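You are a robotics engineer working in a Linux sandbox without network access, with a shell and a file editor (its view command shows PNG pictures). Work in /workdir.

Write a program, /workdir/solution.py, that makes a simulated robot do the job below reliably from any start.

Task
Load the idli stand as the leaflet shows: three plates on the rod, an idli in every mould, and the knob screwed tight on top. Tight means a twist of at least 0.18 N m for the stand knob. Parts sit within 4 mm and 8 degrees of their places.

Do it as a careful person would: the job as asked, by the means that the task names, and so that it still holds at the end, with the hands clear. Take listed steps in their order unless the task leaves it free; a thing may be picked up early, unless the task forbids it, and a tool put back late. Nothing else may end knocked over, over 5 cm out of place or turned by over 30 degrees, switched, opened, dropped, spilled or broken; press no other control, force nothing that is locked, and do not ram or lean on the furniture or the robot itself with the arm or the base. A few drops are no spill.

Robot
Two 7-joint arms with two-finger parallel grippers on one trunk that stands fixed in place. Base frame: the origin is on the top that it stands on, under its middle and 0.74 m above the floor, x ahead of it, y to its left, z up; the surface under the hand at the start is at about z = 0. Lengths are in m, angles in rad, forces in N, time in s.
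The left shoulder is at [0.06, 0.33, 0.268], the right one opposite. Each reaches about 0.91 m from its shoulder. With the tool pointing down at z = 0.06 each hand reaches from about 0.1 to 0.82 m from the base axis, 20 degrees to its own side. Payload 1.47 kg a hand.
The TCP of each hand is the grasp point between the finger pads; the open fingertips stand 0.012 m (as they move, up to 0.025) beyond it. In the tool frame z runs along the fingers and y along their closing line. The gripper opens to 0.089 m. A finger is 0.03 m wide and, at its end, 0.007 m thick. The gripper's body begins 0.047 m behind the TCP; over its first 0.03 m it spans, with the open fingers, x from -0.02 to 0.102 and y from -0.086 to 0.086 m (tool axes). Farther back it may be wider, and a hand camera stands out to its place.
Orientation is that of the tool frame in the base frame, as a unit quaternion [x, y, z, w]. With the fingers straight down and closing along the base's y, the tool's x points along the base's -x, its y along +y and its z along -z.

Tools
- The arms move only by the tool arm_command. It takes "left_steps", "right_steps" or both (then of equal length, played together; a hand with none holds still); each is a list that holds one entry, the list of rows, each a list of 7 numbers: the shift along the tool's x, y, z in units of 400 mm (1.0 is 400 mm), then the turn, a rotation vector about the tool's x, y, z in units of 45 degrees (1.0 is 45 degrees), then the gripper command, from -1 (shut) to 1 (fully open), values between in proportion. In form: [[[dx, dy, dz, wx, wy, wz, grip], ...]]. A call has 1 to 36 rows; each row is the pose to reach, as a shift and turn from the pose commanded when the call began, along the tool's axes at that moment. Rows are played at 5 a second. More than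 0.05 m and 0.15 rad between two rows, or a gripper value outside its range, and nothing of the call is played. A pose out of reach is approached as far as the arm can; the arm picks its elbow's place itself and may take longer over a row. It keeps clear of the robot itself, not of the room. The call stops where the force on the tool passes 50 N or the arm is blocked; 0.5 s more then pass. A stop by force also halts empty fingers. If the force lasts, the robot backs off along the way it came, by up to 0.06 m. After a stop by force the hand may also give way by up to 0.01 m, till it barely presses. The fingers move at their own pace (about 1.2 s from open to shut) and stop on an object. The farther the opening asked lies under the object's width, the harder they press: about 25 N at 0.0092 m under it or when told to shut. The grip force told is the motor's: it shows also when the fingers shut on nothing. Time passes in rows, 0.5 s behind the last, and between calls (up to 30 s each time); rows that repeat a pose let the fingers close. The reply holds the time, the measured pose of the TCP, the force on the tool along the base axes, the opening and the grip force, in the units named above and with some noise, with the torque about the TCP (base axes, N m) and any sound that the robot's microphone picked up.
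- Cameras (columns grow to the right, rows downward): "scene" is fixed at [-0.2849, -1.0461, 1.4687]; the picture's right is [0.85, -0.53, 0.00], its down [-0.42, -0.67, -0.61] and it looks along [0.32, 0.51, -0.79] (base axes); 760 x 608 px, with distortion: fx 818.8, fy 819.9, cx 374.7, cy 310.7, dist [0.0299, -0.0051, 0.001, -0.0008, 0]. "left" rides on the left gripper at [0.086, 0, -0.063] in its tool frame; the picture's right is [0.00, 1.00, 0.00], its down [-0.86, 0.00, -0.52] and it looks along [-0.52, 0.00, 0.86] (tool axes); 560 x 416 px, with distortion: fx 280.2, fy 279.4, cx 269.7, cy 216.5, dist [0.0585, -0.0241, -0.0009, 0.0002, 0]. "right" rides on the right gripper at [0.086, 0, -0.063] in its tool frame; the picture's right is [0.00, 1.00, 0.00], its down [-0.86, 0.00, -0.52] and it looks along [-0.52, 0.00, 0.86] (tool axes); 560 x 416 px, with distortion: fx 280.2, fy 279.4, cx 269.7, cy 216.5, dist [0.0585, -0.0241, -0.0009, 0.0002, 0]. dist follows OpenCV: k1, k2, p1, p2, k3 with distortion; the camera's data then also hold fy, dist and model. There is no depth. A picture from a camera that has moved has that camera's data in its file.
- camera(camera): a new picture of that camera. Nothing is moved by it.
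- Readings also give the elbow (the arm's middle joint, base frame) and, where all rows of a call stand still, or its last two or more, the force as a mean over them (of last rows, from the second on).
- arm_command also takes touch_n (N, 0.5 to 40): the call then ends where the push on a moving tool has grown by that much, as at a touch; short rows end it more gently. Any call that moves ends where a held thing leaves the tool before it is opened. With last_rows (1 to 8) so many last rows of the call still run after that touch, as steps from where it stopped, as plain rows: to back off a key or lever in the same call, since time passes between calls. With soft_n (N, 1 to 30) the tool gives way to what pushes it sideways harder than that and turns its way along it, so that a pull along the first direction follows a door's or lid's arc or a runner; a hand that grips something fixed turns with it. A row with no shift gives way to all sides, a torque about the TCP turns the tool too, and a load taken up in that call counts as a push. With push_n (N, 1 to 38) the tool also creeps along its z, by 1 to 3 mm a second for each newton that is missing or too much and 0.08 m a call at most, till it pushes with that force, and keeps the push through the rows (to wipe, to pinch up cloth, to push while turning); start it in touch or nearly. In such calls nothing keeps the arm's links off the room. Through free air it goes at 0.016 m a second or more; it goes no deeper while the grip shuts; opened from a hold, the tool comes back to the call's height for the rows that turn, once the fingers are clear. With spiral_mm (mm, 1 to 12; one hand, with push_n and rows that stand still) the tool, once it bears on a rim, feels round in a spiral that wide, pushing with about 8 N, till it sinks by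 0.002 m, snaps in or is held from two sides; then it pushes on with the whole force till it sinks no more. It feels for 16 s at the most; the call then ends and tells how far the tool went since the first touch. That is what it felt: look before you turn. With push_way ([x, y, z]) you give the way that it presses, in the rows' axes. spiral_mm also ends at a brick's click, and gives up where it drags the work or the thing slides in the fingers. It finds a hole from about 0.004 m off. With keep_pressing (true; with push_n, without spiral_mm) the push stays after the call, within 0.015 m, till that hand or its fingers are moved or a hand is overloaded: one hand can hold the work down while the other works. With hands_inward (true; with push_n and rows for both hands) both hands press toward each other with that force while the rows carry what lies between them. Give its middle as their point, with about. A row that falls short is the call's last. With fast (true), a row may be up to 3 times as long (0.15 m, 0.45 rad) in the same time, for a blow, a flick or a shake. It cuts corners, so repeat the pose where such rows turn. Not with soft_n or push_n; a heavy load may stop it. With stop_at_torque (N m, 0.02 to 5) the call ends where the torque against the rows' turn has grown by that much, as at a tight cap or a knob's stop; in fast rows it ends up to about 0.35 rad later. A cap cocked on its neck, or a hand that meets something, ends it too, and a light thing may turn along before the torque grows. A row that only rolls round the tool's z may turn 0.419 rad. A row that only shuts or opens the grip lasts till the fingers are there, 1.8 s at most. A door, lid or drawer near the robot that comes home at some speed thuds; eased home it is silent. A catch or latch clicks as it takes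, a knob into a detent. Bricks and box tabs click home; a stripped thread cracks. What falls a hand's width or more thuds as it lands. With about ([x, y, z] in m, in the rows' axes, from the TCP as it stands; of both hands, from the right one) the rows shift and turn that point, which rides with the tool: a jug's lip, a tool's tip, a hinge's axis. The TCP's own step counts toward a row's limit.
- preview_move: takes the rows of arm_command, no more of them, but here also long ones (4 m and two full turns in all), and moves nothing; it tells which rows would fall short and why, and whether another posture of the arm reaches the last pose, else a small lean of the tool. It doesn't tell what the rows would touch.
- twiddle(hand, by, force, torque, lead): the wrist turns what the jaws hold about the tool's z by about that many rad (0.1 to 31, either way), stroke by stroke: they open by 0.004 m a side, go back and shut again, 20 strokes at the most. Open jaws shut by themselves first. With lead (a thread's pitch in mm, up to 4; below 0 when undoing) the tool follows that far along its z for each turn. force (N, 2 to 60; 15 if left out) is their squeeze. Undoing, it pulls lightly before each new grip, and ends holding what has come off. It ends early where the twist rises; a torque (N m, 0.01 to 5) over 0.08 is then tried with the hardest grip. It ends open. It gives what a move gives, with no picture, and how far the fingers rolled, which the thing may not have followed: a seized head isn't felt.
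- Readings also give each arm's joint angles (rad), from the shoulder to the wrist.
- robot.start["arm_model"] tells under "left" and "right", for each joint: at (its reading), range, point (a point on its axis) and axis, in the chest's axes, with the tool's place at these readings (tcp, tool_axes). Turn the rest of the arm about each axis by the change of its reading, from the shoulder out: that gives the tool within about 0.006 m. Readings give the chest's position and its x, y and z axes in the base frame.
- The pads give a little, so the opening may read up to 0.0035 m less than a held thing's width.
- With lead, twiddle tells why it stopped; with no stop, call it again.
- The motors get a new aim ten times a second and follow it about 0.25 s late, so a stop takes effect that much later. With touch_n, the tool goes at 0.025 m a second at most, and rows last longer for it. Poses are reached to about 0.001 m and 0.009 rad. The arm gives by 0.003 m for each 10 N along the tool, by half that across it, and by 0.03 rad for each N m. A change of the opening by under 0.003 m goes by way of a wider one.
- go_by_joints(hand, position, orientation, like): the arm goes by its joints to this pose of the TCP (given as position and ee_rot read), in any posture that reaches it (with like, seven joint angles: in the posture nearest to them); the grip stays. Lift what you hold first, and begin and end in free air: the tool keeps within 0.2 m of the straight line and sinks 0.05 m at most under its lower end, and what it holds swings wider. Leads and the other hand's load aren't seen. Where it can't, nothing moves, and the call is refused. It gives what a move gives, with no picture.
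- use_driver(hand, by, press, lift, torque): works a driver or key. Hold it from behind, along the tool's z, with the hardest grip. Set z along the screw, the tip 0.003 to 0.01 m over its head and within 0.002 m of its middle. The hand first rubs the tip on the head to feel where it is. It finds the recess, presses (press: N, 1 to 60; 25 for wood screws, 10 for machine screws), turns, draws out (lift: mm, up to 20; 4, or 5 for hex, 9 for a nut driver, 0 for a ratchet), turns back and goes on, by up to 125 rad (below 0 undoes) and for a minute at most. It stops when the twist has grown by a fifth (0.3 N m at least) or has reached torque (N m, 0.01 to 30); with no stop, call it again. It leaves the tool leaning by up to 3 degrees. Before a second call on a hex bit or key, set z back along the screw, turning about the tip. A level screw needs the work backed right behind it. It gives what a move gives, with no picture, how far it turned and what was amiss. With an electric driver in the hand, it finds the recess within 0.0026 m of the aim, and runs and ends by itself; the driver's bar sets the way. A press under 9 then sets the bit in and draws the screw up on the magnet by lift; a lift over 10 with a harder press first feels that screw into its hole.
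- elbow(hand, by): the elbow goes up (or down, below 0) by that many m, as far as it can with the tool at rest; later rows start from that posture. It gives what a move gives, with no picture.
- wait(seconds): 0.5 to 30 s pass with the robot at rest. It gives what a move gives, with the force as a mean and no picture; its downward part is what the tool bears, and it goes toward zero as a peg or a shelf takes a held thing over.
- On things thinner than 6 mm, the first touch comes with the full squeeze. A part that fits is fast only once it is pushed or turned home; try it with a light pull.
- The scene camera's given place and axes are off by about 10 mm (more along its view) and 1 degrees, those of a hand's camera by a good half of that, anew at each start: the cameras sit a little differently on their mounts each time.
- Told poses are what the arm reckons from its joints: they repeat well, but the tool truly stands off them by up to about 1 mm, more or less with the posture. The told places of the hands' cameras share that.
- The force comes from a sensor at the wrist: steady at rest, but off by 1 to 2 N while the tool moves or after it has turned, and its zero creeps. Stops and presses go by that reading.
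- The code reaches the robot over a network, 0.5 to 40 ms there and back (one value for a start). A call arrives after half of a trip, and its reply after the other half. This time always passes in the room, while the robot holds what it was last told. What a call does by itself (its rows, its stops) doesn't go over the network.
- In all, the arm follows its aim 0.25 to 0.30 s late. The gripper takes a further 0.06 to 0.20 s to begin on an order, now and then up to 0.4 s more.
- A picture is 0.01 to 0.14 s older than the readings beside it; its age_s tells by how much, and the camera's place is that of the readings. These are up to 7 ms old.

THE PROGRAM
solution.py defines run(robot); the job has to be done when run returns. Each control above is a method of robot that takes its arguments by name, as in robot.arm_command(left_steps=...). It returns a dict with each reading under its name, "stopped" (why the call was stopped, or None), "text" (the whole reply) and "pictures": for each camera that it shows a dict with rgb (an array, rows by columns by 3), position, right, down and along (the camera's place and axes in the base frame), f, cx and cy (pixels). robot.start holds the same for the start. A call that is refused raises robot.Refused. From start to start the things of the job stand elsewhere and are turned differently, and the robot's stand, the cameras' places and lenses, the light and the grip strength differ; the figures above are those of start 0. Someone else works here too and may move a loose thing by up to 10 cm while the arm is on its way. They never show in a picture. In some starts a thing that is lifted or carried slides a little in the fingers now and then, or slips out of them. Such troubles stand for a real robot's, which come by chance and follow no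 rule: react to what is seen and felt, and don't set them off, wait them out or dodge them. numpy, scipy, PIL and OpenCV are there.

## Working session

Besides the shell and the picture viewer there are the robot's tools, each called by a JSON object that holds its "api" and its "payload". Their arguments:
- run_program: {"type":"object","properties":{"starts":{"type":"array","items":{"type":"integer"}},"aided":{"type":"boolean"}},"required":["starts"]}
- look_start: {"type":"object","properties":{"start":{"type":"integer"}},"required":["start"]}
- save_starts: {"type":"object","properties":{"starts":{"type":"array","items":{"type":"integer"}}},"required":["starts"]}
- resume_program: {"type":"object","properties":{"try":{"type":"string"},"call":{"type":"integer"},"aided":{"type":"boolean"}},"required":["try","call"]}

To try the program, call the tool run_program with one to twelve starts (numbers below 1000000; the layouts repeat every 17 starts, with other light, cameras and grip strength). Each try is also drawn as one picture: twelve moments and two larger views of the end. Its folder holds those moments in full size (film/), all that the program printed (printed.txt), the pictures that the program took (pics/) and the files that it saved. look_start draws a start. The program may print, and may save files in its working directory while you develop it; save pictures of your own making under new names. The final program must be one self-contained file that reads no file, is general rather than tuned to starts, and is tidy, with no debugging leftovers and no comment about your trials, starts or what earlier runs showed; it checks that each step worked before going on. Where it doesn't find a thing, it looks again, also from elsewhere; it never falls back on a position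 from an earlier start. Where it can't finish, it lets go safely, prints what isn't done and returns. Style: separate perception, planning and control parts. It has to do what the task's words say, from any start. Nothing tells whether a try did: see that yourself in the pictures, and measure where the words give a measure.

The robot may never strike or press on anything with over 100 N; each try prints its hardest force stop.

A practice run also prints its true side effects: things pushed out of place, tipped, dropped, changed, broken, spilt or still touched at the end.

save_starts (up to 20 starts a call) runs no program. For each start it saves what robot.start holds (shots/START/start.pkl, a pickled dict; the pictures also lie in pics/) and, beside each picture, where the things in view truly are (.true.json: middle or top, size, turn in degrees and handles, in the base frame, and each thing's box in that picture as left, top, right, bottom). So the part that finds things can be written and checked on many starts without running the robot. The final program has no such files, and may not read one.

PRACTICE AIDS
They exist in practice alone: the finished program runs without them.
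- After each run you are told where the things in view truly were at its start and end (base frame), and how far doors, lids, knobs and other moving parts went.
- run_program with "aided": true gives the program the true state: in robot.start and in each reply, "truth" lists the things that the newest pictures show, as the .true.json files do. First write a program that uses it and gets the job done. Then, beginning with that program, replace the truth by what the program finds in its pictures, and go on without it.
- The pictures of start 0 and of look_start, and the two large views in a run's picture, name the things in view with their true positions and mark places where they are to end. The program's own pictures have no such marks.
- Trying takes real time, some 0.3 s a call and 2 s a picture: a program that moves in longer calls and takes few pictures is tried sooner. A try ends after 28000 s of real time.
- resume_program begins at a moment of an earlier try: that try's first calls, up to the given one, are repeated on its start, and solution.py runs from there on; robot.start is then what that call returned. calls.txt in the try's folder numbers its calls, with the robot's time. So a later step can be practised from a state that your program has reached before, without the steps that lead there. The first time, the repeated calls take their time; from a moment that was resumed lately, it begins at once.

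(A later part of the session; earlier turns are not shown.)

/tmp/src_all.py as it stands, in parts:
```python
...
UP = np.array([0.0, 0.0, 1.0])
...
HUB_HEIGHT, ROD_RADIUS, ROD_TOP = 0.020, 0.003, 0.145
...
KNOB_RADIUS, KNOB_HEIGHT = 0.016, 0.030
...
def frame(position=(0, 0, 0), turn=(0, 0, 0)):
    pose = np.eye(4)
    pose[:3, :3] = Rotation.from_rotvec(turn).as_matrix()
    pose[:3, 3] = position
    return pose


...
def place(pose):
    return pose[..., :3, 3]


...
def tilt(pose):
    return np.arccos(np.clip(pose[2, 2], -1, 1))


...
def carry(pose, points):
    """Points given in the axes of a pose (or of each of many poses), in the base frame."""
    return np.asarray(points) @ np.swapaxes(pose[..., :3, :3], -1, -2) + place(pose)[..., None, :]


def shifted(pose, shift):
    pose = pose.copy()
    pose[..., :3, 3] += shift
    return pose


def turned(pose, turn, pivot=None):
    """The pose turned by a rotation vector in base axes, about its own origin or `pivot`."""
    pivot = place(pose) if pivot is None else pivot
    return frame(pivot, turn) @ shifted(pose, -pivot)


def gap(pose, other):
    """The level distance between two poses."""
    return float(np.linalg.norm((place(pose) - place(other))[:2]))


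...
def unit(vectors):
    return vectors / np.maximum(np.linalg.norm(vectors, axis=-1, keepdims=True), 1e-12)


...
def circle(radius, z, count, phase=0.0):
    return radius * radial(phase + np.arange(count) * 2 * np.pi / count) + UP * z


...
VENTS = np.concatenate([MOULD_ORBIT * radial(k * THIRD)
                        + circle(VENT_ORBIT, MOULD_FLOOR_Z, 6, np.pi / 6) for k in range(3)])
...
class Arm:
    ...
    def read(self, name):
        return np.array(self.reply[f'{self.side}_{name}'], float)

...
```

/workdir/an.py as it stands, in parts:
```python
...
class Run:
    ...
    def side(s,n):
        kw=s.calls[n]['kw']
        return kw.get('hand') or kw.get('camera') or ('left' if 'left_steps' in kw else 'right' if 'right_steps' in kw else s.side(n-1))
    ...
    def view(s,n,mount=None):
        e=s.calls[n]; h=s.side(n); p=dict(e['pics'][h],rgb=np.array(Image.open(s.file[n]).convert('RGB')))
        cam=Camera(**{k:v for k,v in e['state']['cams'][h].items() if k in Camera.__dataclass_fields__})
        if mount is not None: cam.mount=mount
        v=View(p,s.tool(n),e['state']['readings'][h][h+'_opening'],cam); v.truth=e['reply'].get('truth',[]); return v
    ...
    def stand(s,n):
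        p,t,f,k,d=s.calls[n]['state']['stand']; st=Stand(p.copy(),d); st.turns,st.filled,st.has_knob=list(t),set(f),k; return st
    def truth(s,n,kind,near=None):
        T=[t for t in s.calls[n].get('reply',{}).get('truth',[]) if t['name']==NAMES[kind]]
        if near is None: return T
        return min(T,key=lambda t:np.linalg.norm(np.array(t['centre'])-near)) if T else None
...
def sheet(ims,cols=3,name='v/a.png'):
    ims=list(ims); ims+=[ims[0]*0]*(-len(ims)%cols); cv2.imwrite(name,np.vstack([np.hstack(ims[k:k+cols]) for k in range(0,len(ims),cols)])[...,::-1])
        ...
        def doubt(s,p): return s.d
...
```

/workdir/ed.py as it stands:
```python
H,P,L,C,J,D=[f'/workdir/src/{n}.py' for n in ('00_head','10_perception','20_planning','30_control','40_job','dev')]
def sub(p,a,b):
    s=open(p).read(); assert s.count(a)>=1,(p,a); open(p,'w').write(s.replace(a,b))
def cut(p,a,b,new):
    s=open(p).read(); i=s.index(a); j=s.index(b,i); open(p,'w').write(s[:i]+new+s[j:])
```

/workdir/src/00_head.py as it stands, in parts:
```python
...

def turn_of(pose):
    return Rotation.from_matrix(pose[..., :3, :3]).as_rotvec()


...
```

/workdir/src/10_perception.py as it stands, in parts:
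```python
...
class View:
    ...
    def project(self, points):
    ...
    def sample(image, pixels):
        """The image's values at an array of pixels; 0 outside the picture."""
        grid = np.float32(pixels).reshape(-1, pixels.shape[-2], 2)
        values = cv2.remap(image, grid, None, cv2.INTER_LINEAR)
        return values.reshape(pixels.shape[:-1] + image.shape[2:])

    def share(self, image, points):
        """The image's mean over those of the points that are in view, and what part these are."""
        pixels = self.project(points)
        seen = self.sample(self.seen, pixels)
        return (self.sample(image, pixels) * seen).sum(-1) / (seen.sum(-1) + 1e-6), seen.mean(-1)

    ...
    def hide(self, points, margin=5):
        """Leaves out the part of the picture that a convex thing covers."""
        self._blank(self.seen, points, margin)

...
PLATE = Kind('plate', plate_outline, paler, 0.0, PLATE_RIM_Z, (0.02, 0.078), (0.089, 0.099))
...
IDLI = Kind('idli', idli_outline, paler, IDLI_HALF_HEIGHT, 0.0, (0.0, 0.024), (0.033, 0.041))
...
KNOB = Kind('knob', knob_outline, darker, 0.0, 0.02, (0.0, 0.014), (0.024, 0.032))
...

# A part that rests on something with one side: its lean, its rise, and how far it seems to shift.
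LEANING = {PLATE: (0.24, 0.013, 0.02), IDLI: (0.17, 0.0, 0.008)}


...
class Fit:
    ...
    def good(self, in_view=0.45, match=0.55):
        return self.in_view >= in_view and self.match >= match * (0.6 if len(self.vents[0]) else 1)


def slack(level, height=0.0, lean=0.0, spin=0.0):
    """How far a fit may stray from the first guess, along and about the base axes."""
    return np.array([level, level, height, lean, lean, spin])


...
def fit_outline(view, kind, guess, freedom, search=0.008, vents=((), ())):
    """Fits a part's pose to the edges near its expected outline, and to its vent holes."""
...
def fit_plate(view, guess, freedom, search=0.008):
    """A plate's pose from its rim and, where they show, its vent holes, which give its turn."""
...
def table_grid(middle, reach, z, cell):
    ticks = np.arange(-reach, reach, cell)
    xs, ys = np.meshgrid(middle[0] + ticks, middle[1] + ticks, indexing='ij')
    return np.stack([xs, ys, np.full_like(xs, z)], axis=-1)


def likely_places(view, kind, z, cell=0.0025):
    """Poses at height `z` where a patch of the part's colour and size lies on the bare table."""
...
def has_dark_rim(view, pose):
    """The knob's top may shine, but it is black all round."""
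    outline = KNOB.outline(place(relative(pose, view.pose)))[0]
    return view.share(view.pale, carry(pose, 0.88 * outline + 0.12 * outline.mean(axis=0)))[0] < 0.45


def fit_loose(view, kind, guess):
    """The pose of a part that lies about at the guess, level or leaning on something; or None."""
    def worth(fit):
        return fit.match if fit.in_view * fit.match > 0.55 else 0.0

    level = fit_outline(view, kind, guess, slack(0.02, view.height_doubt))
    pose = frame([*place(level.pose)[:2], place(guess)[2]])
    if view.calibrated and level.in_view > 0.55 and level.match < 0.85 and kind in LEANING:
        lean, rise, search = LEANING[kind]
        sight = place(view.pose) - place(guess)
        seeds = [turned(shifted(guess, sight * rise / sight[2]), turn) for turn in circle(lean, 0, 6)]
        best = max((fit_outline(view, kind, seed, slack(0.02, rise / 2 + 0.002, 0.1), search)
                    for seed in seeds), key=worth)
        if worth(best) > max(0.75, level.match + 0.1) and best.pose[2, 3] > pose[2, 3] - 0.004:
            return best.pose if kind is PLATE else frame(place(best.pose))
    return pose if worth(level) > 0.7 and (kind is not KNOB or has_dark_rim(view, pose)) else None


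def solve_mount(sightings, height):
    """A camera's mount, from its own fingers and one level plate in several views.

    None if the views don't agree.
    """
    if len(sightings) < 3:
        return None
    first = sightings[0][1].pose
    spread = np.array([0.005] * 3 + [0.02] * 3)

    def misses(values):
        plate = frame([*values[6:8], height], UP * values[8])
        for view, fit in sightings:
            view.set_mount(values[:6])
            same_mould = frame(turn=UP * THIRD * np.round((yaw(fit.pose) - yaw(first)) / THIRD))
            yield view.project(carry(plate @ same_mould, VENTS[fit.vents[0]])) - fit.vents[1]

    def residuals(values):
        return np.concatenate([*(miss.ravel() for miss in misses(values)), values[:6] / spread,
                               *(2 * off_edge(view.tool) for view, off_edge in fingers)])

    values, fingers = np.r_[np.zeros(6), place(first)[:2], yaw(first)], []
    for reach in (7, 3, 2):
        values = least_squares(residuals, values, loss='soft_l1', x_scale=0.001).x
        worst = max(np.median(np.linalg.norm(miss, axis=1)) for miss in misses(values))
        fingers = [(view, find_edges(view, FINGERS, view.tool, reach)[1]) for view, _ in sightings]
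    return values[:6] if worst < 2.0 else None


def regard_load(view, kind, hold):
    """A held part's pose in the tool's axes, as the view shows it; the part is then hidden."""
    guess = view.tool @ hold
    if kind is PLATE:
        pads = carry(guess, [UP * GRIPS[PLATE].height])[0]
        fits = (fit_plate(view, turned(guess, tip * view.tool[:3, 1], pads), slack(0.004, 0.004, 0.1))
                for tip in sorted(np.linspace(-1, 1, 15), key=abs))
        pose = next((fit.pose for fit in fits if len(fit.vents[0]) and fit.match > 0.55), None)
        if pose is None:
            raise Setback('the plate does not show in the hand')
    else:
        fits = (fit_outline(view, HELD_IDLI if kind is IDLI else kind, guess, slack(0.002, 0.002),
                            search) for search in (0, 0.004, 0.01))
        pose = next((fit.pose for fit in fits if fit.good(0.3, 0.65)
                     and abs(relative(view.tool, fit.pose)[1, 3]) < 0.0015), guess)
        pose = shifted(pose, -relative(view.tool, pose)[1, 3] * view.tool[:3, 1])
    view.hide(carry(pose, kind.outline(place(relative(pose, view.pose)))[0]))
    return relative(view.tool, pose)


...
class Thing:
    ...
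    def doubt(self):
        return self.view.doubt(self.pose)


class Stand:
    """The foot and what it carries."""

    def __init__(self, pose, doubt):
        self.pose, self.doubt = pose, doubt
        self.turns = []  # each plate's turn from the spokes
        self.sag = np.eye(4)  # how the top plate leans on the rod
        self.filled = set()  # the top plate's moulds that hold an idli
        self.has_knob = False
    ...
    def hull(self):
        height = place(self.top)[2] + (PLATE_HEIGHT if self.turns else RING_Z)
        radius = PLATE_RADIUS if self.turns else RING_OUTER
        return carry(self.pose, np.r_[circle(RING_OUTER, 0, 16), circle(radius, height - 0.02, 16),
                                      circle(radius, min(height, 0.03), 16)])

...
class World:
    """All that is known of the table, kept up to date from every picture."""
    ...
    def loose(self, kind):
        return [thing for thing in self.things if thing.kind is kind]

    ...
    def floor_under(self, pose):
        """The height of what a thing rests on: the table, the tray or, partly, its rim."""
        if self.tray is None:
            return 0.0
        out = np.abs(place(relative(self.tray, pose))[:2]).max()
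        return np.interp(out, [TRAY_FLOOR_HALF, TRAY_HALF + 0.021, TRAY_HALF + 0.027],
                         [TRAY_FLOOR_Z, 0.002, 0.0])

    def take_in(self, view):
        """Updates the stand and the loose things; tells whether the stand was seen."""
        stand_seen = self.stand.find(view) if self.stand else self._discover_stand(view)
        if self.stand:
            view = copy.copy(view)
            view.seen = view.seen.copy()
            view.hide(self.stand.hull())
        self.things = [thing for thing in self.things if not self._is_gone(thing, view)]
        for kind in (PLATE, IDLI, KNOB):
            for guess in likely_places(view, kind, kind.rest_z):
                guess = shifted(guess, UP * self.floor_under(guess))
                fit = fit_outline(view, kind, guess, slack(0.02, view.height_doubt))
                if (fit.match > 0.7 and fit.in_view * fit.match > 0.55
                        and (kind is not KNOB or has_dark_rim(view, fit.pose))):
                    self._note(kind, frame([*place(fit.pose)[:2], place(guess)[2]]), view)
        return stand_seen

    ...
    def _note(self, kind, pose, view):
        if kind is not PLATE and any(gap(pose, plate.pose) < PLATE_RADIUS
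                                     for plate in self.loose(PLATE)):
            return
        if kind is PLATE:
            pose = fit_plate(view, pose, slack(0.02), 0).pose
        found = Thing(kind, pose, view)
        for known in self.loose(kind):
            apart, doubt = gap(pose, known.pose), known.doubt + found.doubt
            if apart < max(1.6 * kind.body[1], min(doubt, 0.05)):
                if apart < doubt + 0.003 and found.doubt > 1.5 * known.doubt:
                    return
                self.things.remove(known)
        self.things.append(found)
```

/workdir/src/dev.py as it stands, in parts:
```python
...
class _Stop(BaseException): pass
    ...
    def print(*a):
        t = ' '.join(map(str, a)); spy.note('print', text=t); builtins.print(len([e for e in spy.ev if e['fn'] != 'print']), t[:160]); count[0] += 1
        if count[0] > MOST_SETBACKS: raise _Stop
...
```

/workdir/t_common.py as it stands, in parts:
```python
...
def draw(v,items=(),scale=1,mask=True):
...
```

```bash
cd /workdir && cat > /tmp/e.py <<'E'
from ed import *
cut(P,'def fit_loose(','def solve_mount(','''def fit_loose(view, kind, guess):
    """The pose of a part that lies about at the guess, level or leaning on something; or None."""
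    def shows(fit, match):
        return fit.match > match and fit.in_view * fit.match > 0.55

    level = fit_outline(view, kind, guess, slack(0.02, view.height_doubt))
    if view.calibrated and level.in_view > 0.55 and level.match < 0.85 and kind in LEANING:
        lean, rise, search = LEANING[kind]
        sight, freedom = place(view.pose) - place(guess), slack(0.02, rise / 2 + 0.002, 0.1)
        seeds = [turned(shifted(guess, sight * rise / sight[2]), turn) for turn in circle(lean, 0, 6)]
        fits = [fit for fit in (fit_outline(view, kind, seed, freedom, search) for seed in seeds)
                if shows(fit, max(0.75, level.match + 0.1)) and fit.pose[2, 3] > guess[2, 3] - 0.004]
        if fits and kind is PLATE:  # its rim fits two leans; the vent holes tell which is true
            return max((fit_plate(view, fit.pose, freedom, 0) for fit in fits),
                       key=lambda fit: fit.match + len(fit.vents[0]) / len(VENTS)).pose
        if fits:
            return frame(place(max(fits, key=lambda fit: fit.match).pose))
    pose = frame([*place(level.pose)[:2], place(guess)[2]])
    if not shows(level, 0.7) or kind is KNOB and not has_dark_rim(view, level.pose):
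        return None
    return fit_plate(view, pose, slack(0.02), 0).pose if kind is PLATE else pose


''')
cut(P,'''                guess = shifted(guess, UP * self.floor_under(guess))
''','''        return stand_seen''','''                pose = fit_loose(view, kind, shifted(guess, UP * self.floor_under(guess)))
                if pose is not None:
                    self._note(kind, pose, view)
''')
sub(P,'''        if kind is PLATE:
            pose = fit_plate(view, pose, slack(0.02), 0).pose
        found =''','''        found =''')
E
PYTHONPATH=. python3 /tmp/e.py && python3 t23.py plate 021_start{1,3,10,12}
```

```text
rt1 66 d0.27 iv1.00 t12 [ 0.21 -0.61  0.66] 12 0.54s
rt1 68 d0.22 iv1.00 t12 [ 0.01 -0.58  0.48] 12 0.72s
rt1 70 d0.46 iv1.00 t12 [-4.21 -7.15  3.2 ] 12 0.42s
rt1 72 d0.57 iv1.00 t12 [0.16 1.53 3.29] 12 0.30s
rt1 75 d0.59 iv1.00 t12 [-1.79 -2.01  0.53] 12 0.24s
rt3 65 d0.26 iv1.00 t19 [-0.37 -0.33  1.21] 19 0.44s
rt3 67 d0.26 iv1.00 t19 [-0.58 -0.23  1.03] 19 0.40s
rt3 69 d0.63 iv0.62 t19 [0.83 2.69 3.37] 19 0.34s
rt3 72 d0.46 iv0.79 t19 [-1.34  0.51  1.58] 19 0.26s
t10 71 d0.48 iv1.00 t12 [-0.18  2.37  1.  ] 12 0.35s
t12 69 d0.28 iv1.00 t11 [ 0.7  -0.68  1.28] 11 0.55s
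t12 74 d0.18 iv1.00 t11 [ 1.   -0.54  0.2 ] 11 0.64s
t12 78 d0.55 iv0.88 t11 [1.56 1.28 4.13] 11 0.27s
t12 80 d0.77 iv0.62 t11 [-0.91  8.78  7.18] 11 0.16s
t12 82 d0.48 iv1.00 t11 [ 0.15 -0.63  2.94] 11 0.45s
0 fine
```

```bash
cd /workdir && cat t22.py && cat > /tmp/a.py <<'E'
from an import *
ims=[]
for s in (0,1,3,5,8,9,10,12):
    R=Run(f'021_start{s}'); r=[n for n,e in R.calls.items() if 'release' in e['stack']][0]
    for n in [n for n in R.cams if n>r][:2]+[[n for n in R.cams if n<r][-2]]:
        t=R.truth(n,'knob')
        if not t: ims.append(np.zeros((200,200,3),np.uint8)); continue
        t=t[0]; v=R.view(n); c=np.array(t['centre']); u=v.project(c); d=np.linalg.norm(c-place(v.pose)); w=int(.028*280/d)
        im=cv2.getRectSubPix(v.rgb,(2*w,2*w),tuple(map(float,u))); im=np.clip(cv2.resize(im,(200,200),interpolation=cv2.INTER_CUBIC),0,255); im=(255*(im/255)**.6).astype(np.uint8)
        cv2.putText(im,f"{s}:{n} t{t['tilt']} d{d:.2f}",(2,12),0,.45,(255,255,0)); ims.append(im)
sheet([ims[3*i+k] for k in range(3) for i in range(8)],8)
E
python3 -c "import sys; sys.path.insert(0,'.'); exec(open('/tmp/a.py').read())"
```

```text
"""chained commanded pose against measured pose"""
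from an import *
def chain(R):
    aim={}; age={}; out=[]
    for n,e in R.calls.items():
        if e['fn']=='camera' or 'reply' not in e: continue
        h=R.side(n); T=R.tool(n)
        if e['fn']=='arm_command' and h in aim and not e['reply']['stopped']:
            r=np.array(e['kw'][h+'_steps'][0][-1]); M=frame(r[:3]*.4,r[3:6]*np.pi/4); aim[h]=aim[h]@M; age[h]+=1
            out.append((n,age[h],(place(T)-place(aim[h]))*1e3,(place(T)-place(R.tool(n,False)@M))*1e3,np.degrees(turn_of(relative(aim[h],T))),np.degrees(turn_of(relative(R.tool(n,False)@M,T))),np.abs(r[:6]).max()>0))
        elif e['fn']=='elbow' and h in aim and KEEP: pass
        elif e['fn']=='go_by_joints': aim[h]=frame(e['kw']['position'],Rotation.from_quat(e['kw']['orientation']).as_rotvec()); age[h]=0
        else: aim[h]=T; age[h]=0
    return out
KEEP=False
if __name__=='__main__':
  if len(sys.argv)==4 and sys.argv[2].isdigit():
    R=Run(sys.argv[1])
    for n,a,d,m,w,w2,mv in chain(R):
        if int(sys.argv[2])<=n<=int(sys.argv[3]): print(n,R.line(n).split(' ')[2][-22:],a,d.round(1),m.round(1),w.round(1))
  else:
   for name in sys.argv[1:]:
    o=chain(Run(name)); rms=lambda v:np.sqrt(np.median(np.sum(np.square(v),1))).round(2) if len(v) else None
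    print(name,[(lo,rms([x[2] for x in o if lo<=x[1]<hi])) for lo,hi in((1,2),(2,4),(4,8),(8,16),(16,99))],'from measured',rms([x[3] for x in o if x[6]]),'still',rms([x[3] for x in o if not x[6]]))
```

View /workdir/v/a.png

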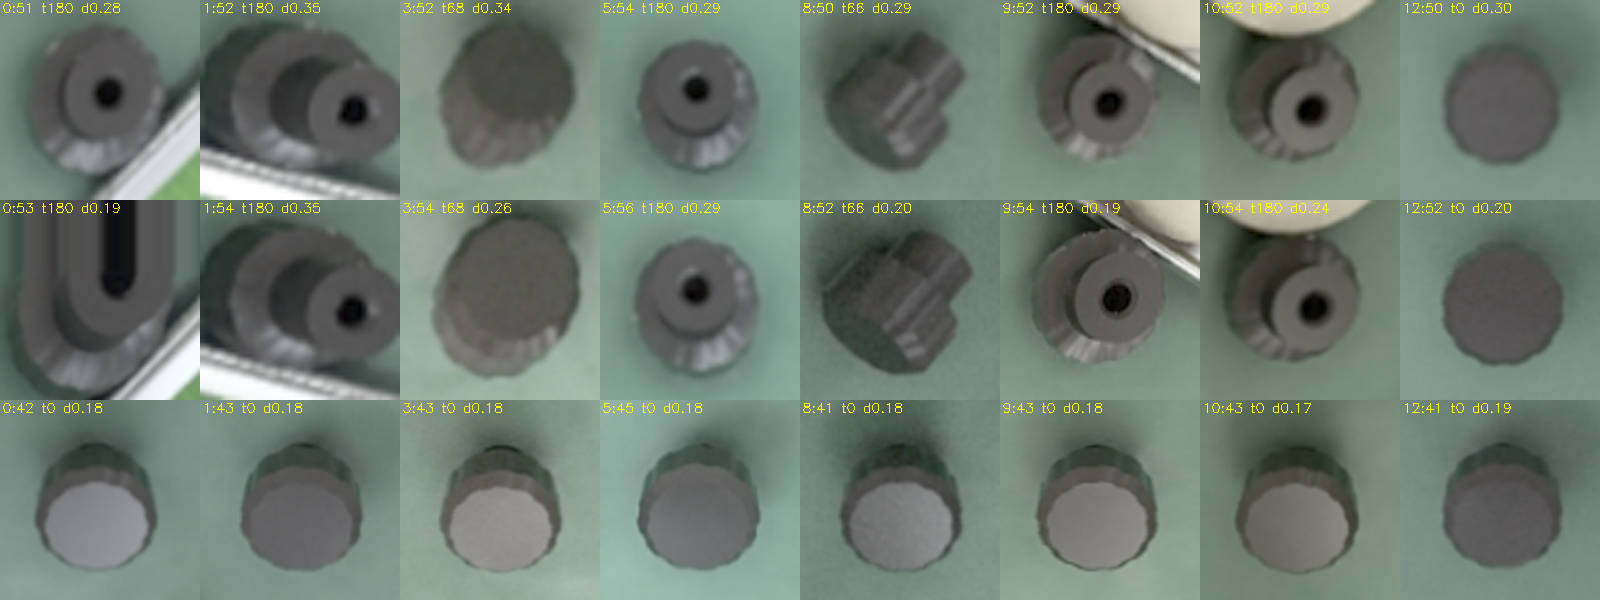

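```bash
cd /workdir && cat > /tmp/e.py <<'E'
from ed import *
sub(H,'''def turn_of(pose):''','''def righted(pose):
    """The pose set upright by the least turn."""
    return turned(pose, unit(np.cross(pose[:3, 2], UP)) * tilt(pose))


def turn_of(pose):''')
sub(P,'''# A part that rests on something with one side: its lean, its rise, and how far it seems to shift.
LEANING = {PLATE: (0.24, 0.013, 0.02), IDLI: (0.17, 0.0, 0.008)}
''','''# A part that doesn't stand level: its usual lean, and how much higher its middle then is.
LEANING = {PLATE: (0.24, 0.013), IDLI: (0.17, 0.0), KNOB: (1.25, -0.0035)}
''')
cut(P,'def fit_loose(','def solve_mount(','''def find_upturned_knob(view, guess):
    """The pose of a knob that stands on its top near the guess, from its black hole; or None."""
    grid = table_grid(place(guess), 0.02, place(guess)[2] + KNOB_HEIGHT, 0.0005).reshape(-1, 1, 3)
    grey = np.log(view.smooth.mean(axis=2) + 10)
    face = view.sample(grey * view.seen, view.project(grid + circle(2 * ROD_RADIUS, 0, 12)))
    hole = view.sample(grey, view.project(grid + circle(ROD_RADIUS / 2, 0, 12)))
    depth = face.min(axis=1) - hole.mean(axis=1)
    return frame(grid[depth.argmax(), 0], (np.pi, 0, 0)) if depth.max() > HOLE else None


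HOLE = 0.2


def fit_leaning(view, kind, guess, match):
    """The pose of a part that leans on something or lies on its side near the guess; or None."""
    lean, rise = LEANING[kind]
    sight, freedom = place(view.pose) - place(guess), slack(0.02, 0.002 + rise / 2, 0.1, 0.3)
    raised = shifted(guess, sight * rise / sight[2])
    seeds = [turned(raised, turn, place(raised) + UP * kind.widest_z) for turn in circle(lean, 0, 8)]
    fits = [fit_outline(view, kind, seed, freedom, 0.006 + kind.body[1] / 6) for seed in seeds]
    fits = [fit for fit in fits if fit.whole(match) and fit.pose[2, 3] > guess[2, 3] - 0.004]
    if kind is PLATE:  # its rim fits two leans; the vent holes tell which is true
        fits = [fit_plate(view, fit.pose, freedom, 0) for fit in fits]
    if not fits:
        return None
    pose = max(fits, key=lambda fit: fit.match + len(fit.vents[0]) / len(VENTS)).pose
    return frame(place(pose)) if kind is IDLI else pose


def find_loose(view, kind, guess):
    """The pose of a part that lies about at the guess, in whatever way; or None."""
    level = fit_outline(view, kind, guess, slack(0.02, view.height_doubt))
    pose = find_upturned_knob(view, guess) if kind is KNOB else None
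    if pose is None and view.calibrated and level.in_view > 0.55 and level.match < 0.85:
        pose = fit_leaning(view, kind, guess, max(0.75, level.match + 0.1))
    if pose is None and level.whole(0.7):
        pose = frame([*place(level.pose)[:2], place(guess)[2]])
        pose = fit_plate(view, pose, slack(0.02), 0).pose if kind is PLATE else pose
    return pose if pose is None or kind is not KNOB or has_dark_rim(view, pose) else None


''')
sub(P,'fit_loose(view, kind, shifted','find_loose(view, kind, shifted')
sub(P,'''(0.6 if len(self.vents[0]) else 1)
''','''(0.6 if len(self.vents[0]) else 1)

    def whole(self, match):
        """Whether so much of the outline was found that it tells the part from other things."""
        return self.match > match and self.in_view * self.match > 0.55
''')
sub(P,'''        return self.view.doubt(self.pose)

''','''        return self.view.doubt(self.pose)

    @property
    def middle(self):
        return self.pose @ frame(UP * self.kind.widest_z)

    @property
    def fallen(self):
        return self.kind is KNOB and tilt(self.pose) > 0.5

''')
sub(P,'gap(pose, known.pose), known.doubt','gap(found.middle, known.middle), known.doubt')
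E
PYTHONPATH=. python3 /tmp/e.py && cat > t24.py <<'E'
"""take_in on every picture: wrong / missed knobs and phantoms"""
from an import *
verbose='-v' in sys.argv
for name in [a for a in sys.argv[1:] if a!='-v']:
    R=Run(name); o=[]; T0=time.time(); cnt=0
    for n in R.cams:
        e=R.calls[n]; st=e['state']
        if 'look' not in e['stack']: continue
        v=R.view(n); w=World(); w.tray=st['tray']; h=R.side(n); cnt+=1
        if st['stand']: w.stand=R.stand(n)
        if h in st['loads']:
            try: regard_load(v,globals()[st['loads'][h][0].upper()],st['loads'][h][1])
            except Setback: continue
        w.take_in(v)
        for t in w.things:
            k=t.kind.name; c=carry(t.pose,[UP*{'plate':.019,'idli':0,'knob':.015}[k]])[0]
            T=[x for m in range(max(n-40,1),min(n+8,R.N)) for x in R.truth(m,k)] if not R.truth(n,k) or k!='knob' else R.truth(n,k)
            x=min(T,key=lambda x:np.linalg.norm(x['centre']-c)) if T else dict(centre=np.ones(3),tilt=0); err=np.linalg.norm(x['centre']-c)
            if err>1.5*t.doubt+.003 or k!='idli' and abs(np.degrees(tilt(t.pose))-x['tilt'])>6 or verbose and k=='knob' and x['tilt']>5:
                o.append(f"{n}:{k}({c[0]:.2f},{c[1]:.2f}) d{np.linalg.norm(c-place(v.pose)):.2f} e{err*1e3:.1f} t{np.degrees(tilt(t.pose)):.0f}/{x['tilt']}")
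        for x in R.truth(n,'knob'):
            c=np.array(x['centre'])
            if x['tilt']>5 and not w.loose(KNOB) and v.share(v.seen,c+circle(.02,0,12))[1]>.9: o.append(f"{n}:MISSED t{x['tilt']} d{np.linalg.norm(c-place(v.pose)):.2f}")
    print(name,f'{(time.time()-T0)/cnt:.2f}s/pic',' | '.join(o))
E
python3 t24.py -v 021_start{0,1,3,5} & python3 t24.py -v 021_start{8,9,10,12}; wait
```

```text
021_start8 2.44s/pic 41:knob(0.24,-0.03) d0.17 e20.8 t180/0 | 50:knob(0.17,-0.04) d0.29 e1.3 t67/66 | 52:MISSED t66 d0.20 | 55:knob(0.13,0.32) d0.24 e362.3 t180/66
021_start9 2.28s/pic 37:knob(0.02,-0.03) d0.59 e366.2 t180/0 | 41:knob(0.10,0.39) d0.62 e551.8 t180/0 | 52:knob(0.36,-0.15) d0.28 e2.6 t180/180 | 54:knob(0.37,-0.16) d0.18 e19.8 t180/180 | 56:knob(0.11,0.27) d0.28 e488.3 t180/180
021_start10 2.94s/pic 52:knob(0.16,-0.06) d0.28 e1.3 t180/180 | 52:knob(-0.04,-0.03) d0.39 e197.2 t180/180 | 54:knob(0.16,-0.06) d0.24 e1.2 t180/180 | 57:knob(0.13,0.32) d0.27 e380.2 t180/180 | 71:knob(0.16,-0.06) d0.51 e0.7 t180/180
021_start12 3.45s/pic 22:knob(0.13,0.29) d0.40 e468.6 t180/0 | 22:knob(0.11,0.25) d0.38 e461.1 t180/0 | 37:knob(0.42,-0.56) d0.75 e535.9 t73/0 | 54:knob(0.10,0.26) d0.30 e487.2 t180/0 | 80:plate(0.44,-0.58) d0.76 e11.3 t11/11
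021_start0 2.47s/pic 51:knob(0.46,-0.19) d0.28 e3.1 t180/180 | 53:knob(0.45,-0.17) d0.18 e24.2 t180/180 | 55:knob(0.10,0.28) d0.24 e590.0 t180/180
021_start1 3.25s/pic 21:knob(0.10,0.38) d0.62 e716.0 t180/0 | 25:knob(0.10,0.27) d0.37 e624.2 t180/0 | 25:knob(0.05,0.27) d0.39 e658.7 t180/0 | 29:knob(0.02,0.00) d0.28 e529.3 t180/0 | 52:knob(0.51,-0.41) d0.35 e3.1 t180/180 | 54:knob(0.51,-0.41) d0.35 e3.4 t180/180 | 57:knob(0.03,0.01) d0.23 e643.7 t180/180 | 66:knob(0.51,-0.41) d0.30 e2.8 t180/180 | 68:knob(0.51,-0.41) d0.26 e3.1 t180/180 | 70:plate(0.49,-0.31) d0.46 e8.9 t12/12 | 70:knob(0.51,-0.42) d0.48 e2.8 t180/180 | 72:knob(0.51,-0.42) d0.65 e2.7 t180/180 | 75:knob(0.51,-0.42) d0.54 e4.6 t180/180
021_start3 3.08s/pic 52:knob(0.46,0.17) d0.34 e0.7 t71/68 | 54:knob(0.46,0.17) d0.26 e0.5 t71/68 | 65:knob(0.27,-0.21) d0.35 e428.3 t180/68 | 67:knob(0.27,-0.21) d0.35 e428.4 t180/68 | 69:knob(0.46,0.17) d0.51 e1.3 t71/68 | 72:knob(0.45,0.17) d0.51 e1.8 t72/68 | 74:knob(0.46,0.17) d0.68 e0.4 t71/68
021_start5 2.69s/pic 45:knob(0.25,-0.17) d0.16 e96.7 t180/0 | 54:knob(0.18,-0.21) d0.29 e1.6 t180/180 | 54:knob(0.25,-0.17) d0.29 e72.7 t180/180 | 56:knob(0.18,-0.20) d0.29 e2.0 t180/180 | 56:knob(0.24,-0.17) d0.29 e71.8 t180/180
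```

```bash
cd /workdir && cat > /tmp/a.py <<'E'
from an import *
import t_common as tc
rows=[]
for s in (0,1,3,5,8,9,10,12):
    R=Run(f'021_start{s}')
    for n in R.cams:
        e=R.calls[n]
        if not e['state']['cams'][R.side(n)]['calibrated']: continue
        v=R.view(n); T=R.truth(n,'knob'); grey=np.log(v.smooth.mean(axis=2)+10); tab=np.median(grey[v.bare>0])
        for g in likely_places(v,KNOB,0):
            grid = table_grid(place(g), 0.016, KNOB_HEIGHT, 0.001).reshape(-1, 1, 3)
            face = v.sample(grey * v.seen, v.project(grid + circle(2 * ROD_RADIUS, 0, 12))); hole = v.sample(grey, v.project(grid + circle(ROD_RADIUS / 2, 0, 6)))
            d=face.min(1)-hole.mean(1); i=d.argmax(); p=frame(grid[i,0],(np.pi,0,0))
            true=any(x['tilt']>170 and np.linalg.norm(x['centre']-grid[i,0]+UP*.015)<.008 for x in T)
            if (d[i]>.2 or true):
                f=fit_outline(v,KNOB,p,slack(.002),0)
                rows.append((true,s,n,round(np.linalg.norm(grid[i,0]-place(v.pose)),2),*np.round([d[i],face[i].mean()-tab,np.ptp(face[i]),f.in_view,f.match,v.share(v.bare,carry(p,circle(.028,.02,24)))[0]],2),bool(has_dark_rim(v,p))))
for r in sorted(rows):
    if r[-1] or r[0]: print(*r)
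E
time python3 -c "import sys; sys.path.insert(0,'.'); exec(open('/tmp/a.py').read())"
```

```text
False 0 55 0.23 0.75 0.38 0.34 1.0 0.11 0.58 True
False 1 57 0.22 0.33 -0.82 1.33 1.0 0.17 0.26 True
False 1 57 0.22 0.35 -0.81 1.32 1.0 0.14 0.26 True
False 3 48 0.21 0.21 -0.28 1.4 1.0 0.23 0.72 True
False 3 56 0.24 0.62 0.49 0.49 1.0 0.22 0.62 True
False 3 61 0.21 0.8 0.49 0.47 0.89 0.16 0.67 True
False 5 45 0.24 0.58 0.68 0.13 0.86 0.16 0.61 True
False 5 50 0.22 0.57 0.68 0.11 1.0 0.16 0.71 True
False 5 50 0.23 0.31 0.55 0.44 1.0 0.27 0.63 True
False 5 54 0.28 0.29 0.09 1.01 1.0 0.27 0.67 True
False 5 56 0.28 0.22 0.12 1.0 1.0 0.27 0.67 True
False 5 64 0.2 0.47 0.52 0.55 1.0 0.12 0.58 True
False 8 55 0.23 0.29 0.46 0.58 1.0 0.23 0.58 True
False 8 55 0.23 0.53 0.52 0.62 1.0 0.28 0.58 True
False 8 55 0.23 0.55 0.54 0.63 1.0 0.27 0.58 True
False 8 55 0.23 0.57 0.53 0.62 1.0 0.36 0.58 True
False 8 60 0.2 0.73 0.38 0.36 0.92 0.25 0.59 True
False 9 41 0.61 0.44 0.75 0.17 1.0 0.34 0.6 True
False 9 56 0.27 0.77 0.5 0.29 0.77 0.18 0.58 True
False 10 57 0.26 0.5 0.51 0.55 1.0 0.12 0.58 True
False 12 54 0.29 0.66 0.46 0.28 1.0 0.08 0.62 True
True 0 51 0.27 1.36 -0.72 0.05 1.0 0.69 0.82 True
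True 1 52 0.34 1.29 -0.72 0.12 1.0 0.77 0.8 True
True 1 54 0.34 1.23 -0.74 0.06 1.0 0.83 0.81 True
True 1 66 0.29 1.22 -0.73 0.08 1.0 0.7 0.63 True
True 1 68 0.25 1.33 -0.71 0.2 1.0 0.66 0.65 True
True 1 70 0.47 0.9 -0.77 0.07 1.0 0.8 0.63 True
True 1 72 0.65 0.61 -0.73 0.16 1.0 0.7 0.48 True
True 1 75 0.53 0.75 -0.66 0.12 1.0 0.92 0.78 True
True 5 54 0.27 1.29 -0.74 0.15 1.0 0.97 1.0 True
True 5 56 0.28 1.35 -0.74 0.15 1.0 1.0 1.0 True
True 9 52 0.27 1.54 -0.52 0.07 1.0 0.78 0.71 True
True 9 54 0.18 1.52 -0.61 0.13 1.0 0.72 0.71 True
True 9 66 0.69 0.97 -0.22 0.13 0.78 0.9 0.49 True
True 10 52 0.27 1.75 -0.24 0.14 1.0 0.84 0.79 True
True 10 54 0.22 1.66 -0.28 0.14 1.0 0.78 0.79 True
True 10 71 0.5 1.03 -0.44 0.09 1.0 0.92 0.76 True
real	0m17.117s
user	0m12.586s
sys	0m0.363s
```

```bash
cd /workdir && cat > /tmp/e.py <<'E'
from ed import *
cut(P,'def find_upturned_knob(','def fit_leaning(','''def find_upturned_knob(view, guess):
    """The pose of a knob that stands on its top near the guess, from its black hole; or None."""
    grid = table_grid(place(guess), 0.016, place(guess)[2] + KNOB_HEIGHT, 0.001).reshape(-1, 1, 3)
    grey = np.log(view.smooth.mean(axis=2) + 10)
    face = view.sample(grey * view.seen, view.project(grid + circle(2 * ROD_RADIUS, 0, 12)))
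    hole = view.sample(grey, view.project(grid + circle(ROD_RADIUS / 2, 0, 6)))
    blackness = face.min(axis=1) - hole.mean(axis=1)
    pose = frame(grid[blackness.argmax(), 0], (np.pi, 0, 0))
    if blackness.max() > 0.55 and fit_outline(view, KNOB, pose, slack(0.002), 0).good():
        return pose
    return None


''')
E
PYTHONPATH=. python3 /tmp/e.py && cat > /tmp/a.py <<'E'
from an import *
R=Run('021_start8')
for n in (50,52):
  v=R.view(n); c=R.truth(n,'knob')[0]['centre']
  for g in likely_places(v,KNOB,0):
    if gap(g,frame(c))>.03: continue
    print(n,(place(g)-c)*1e3,fit_outline(v,KNOB,g,slack(.02)).match)
    seeds=[turned(shifted(g,-UP*.0035),t,place(g)+UP*.0165) for t in circle(1.25,0,8)]
    print([round(fit_outline(v,KNOB,s,slack(.02,.001,.1,.3),.008).match,2) for s in seeds])
import cProfile,pstats
R=Run('020_start131'); n=[n for n in R.cams if 'fetch' in R.calls[n]['stack']][3]; v=R.view(n); w=World(); w.stand=R.stand(n)
pr=cProfile.Profile(); pr.runcall(w.take_in,v); pstats.Stats(pr).sort_stats('cumtime').print_stats(12)
E
python3 -c "import sys; sys.path.insert(0,'.'); exec(open('/tmp/a.py').read())" | cut -c1-150
```

```text
50 [  0.49  -0.86 -15.  ] 0.515625
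[np.float64(0.66), np.float64(0.69), np.float64(0.42), np.float64(0.8), np.float64(0.88), np.float64(0.62), np.float64(0.56), np.float64(0.7)]
52 [  1.73  -3.61 -15.  ] 0.5
[np.float64(0.38), np.float64(0.72), np.float64(0.5), np.float64(0.62), np.float64(0.67), np.float64(0.67), np.float64(0.7), np.float64(0.36)]
         1381229 function calls in 4.794 seconds

   Ordered by: cumulative time
   List reduced from 229 to 12 due to restriction <12>

   ncalls  tottime  percall  cumtime  percall filename:lineno(function)
        1    0.000    0.000    4.795    4.795 /tmp/src_all.py:862(take_in)
      124    0.114    0.001    4.519    0.036 /tmp/src_all.py:445(fit_outline)
       17    0.001    0.000    4.001    0.235 /tmp/src_all.py:591(find_loose)
       13    0.002    0.000    3.568    0.274 /tmp/src_all.py:575(fit_leaning)
     9552    0.086    0.000    2.614    0.000 /tmp/src_all.py:460(misses)
    20119    0.944    0.000    1.581    0.000 /tmp/src_all.py:193(project)
     9676    0.077    0.000    1.135    0.000 /tmp/src_all.py:442(<lambda>)
      123    0.368    0.003    1.085    0.009 /tmp/src_all.py:410(slide_outline)
        1    0.000    0.000    0.735    0.735 /tmp/src_all.py:756(find)
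      495    0.084    0.000    0.700    0.001 /tmp/src_all.py:397(trace_edges)
      372    0.017    0.000    0.539    0.001 /tmp/src_all.py:431(find_edges)
```

```bash
cd /workdir && cat > /tmp/a.py <<'E'
from an import *
ims=[]
for s,n in ((8,50),(8,52),(3,54)):
  R=Run(f'021_start{s}'); v=R.view(n); t=R.truth(n,'knob')[0]; c=np.array(t['centre']); print({k:t[k] for k in t if k not in('name','box')})
  F=[fit_outline(v,KNOB,frame(c,tt)@frame(-UP*.015),slack(.001,.0005,.01,.1),0) for tt in circle(np.radians(t['tilt']),0,24)]
  print([round(float(f.match),2) for f in F]); f=max(F,key=lambda f:f.match)
  im=draw(v,[(KNOB,f.pose)],8,False); u=v.project(c)*8; im=cv2.getRectSubPix(im,(500,500),tuple(map(float,u))); ims.append((255*(im/255)**.6).astype(np.uint8))
sheet(ims)
E
python3 -c "import sys; sys.path.insert(0,'.'); exec(open('/tmp/a.py').read())" | cut -c1-250
```

```text
{'centre': [0.166, -0.04, 0.015], 'size': [0.032, 0.032, 0.03], 'yaw': 27.0, 'tilt': 66, 'foot_top_z': [-0.011, 0.04]}
[0.67, 0.59, 0.64, 0.64, 0.52, 0.38, 0.36, 0.58, 0.66, 0.67, 0.89, 1.0, 0.67, 0.58, 0.58, 0.66, 0.77, 0.44, 0.55, 0.67, 0.5, 0.53, 0.66, 0.61]
{'centre': [0.166, -0.04, 0.015], 'size': [0.032, 0.032, 0.03], 'yaw': 27.0, 'tilt': 66, 'foot_top_z': [-0.011, 0.04]}
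[0.48, 0.52, 0.55, 0.69, 0.3, 0.36, 0.42, 0.42, 0.47, 0.59, 0.89, 0.94, 0.59, 0.64, 0.59, 0.38, 0.39, 0.42, 0.62, 0.73, 0.55, 0.55, 0.5, 0.55]
{'centre': [0.456, 0.171, 0.015], 'size': [0.032, 0.032, 0.03], 'yaw': 177.0, 'tilt': 68, 'foot_top_z': [-0.012, 0.041]}
[0.73, 0.89, 0.91, 0.78, 0.66, 0.42, 0.27, 0.53, 0.42, 0.5, 0.47, 0.34, 0.41, 0.36, 0.39, 0.38, 0.12, 0.34, 0.67, 0.38, 0.52, 0.27, 0.45, 0.45]
```

View /workdir/v/a.png

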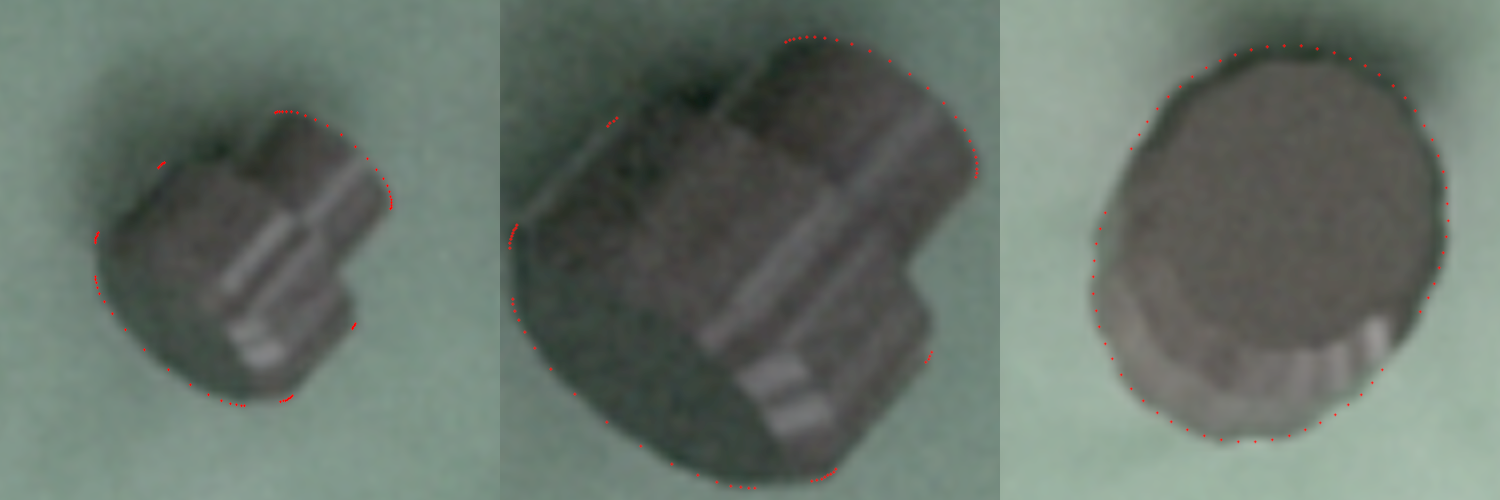

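```bash
cd /workdir && cat > /tmp/a.py <<'E'
from an import *
from collections import Counter
out={'plate':[], 'idli':[], 'knob':[]}; N=0
for name in ('020_start133','020_start126','021_start3','021_start8','021_start12'):
  R=Run(name)
  for n in R.cams:
    e=R.calls[n]; st=e['state']
    if 'look' not in e['stack'] or st['loads'] or not st['cams'][R.side(n)]['calibrated']: continue
    v=R.view(n); v.hide(R.stand(n).hull()); N+=1;  w=World(); w.tray=st['tray']
    for K in (PLATE,IDLI,KNOB):
      for g in likely_places(v,K,K.rest_z):
        g=shifted(g,UP*w.floor_under(g)); f=fit_outline(v,K,g,slack(.02))
        if f.in_view>.55 and f.match<.85:
          t=R.truth(n,K.name,place(g)); true=bool(t) and gap(frame(t['centre']),g)<K.body[1]*.7
          sur=v.share(v.bare,carry(g,circle(np.mean(K.surround),K.widest_z,24)))[0]
          out[K.name].append((true and t['tilt']>3,f.match,sur,has_dark_rim(v,g)))
print(N)
for k,o in out.items():
  o=np.array(o,float); 
  if k=='knob': print('all',len(o),'true',o[o[:,0]>0][:,3]); o=o[o[:,3]>0]
  for t in (1,0):
    x=o[o[:,0]==t]; print(k,t,len(x),*( [np.percentile(x[:,c],[0,10,50,75,90,100]) for c in (1,2)] if len(x) else []))
E
python3 -c "import sys; sys.path.insert(0,'.'); exec(open('/tmp/a.py').read())" | cut -c1-250
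```

```text
117
plate 1 9 [0.17 0.21 0.37 0.51 0.57 0.61] [0.78 0.83 0.92 0.92 0.92 0.93]
plate 0 138 [0.04 0.12 0.22 0.28 0.31 0.36] [0.26 0.32 0.42 0.59 1.   1.  ]
idli 1 37 [0.42 0.5  0.66 0.73 0.79 0.81] [0.7  0.75 0.87 0.89 0.92 0.92]
idli 0 609 [0.07 0.16 0.26 0.31 0.38 0.84] [0.26 0.33 0.38 0.47 0.53 0.89]
all 1381 true [1. 1. 1. 1. 1. 1. 1.]
knob 1 7 [0.5  0.51 0.64 0.7  0.76 0.81] [1. 1. 1. 1. 1. 1.]
knob 0 68 [0.03 0.14 0.34 0.45 0.55 0.66] [0.29 0.31 0.58 0.75 0.83 0.93]
```

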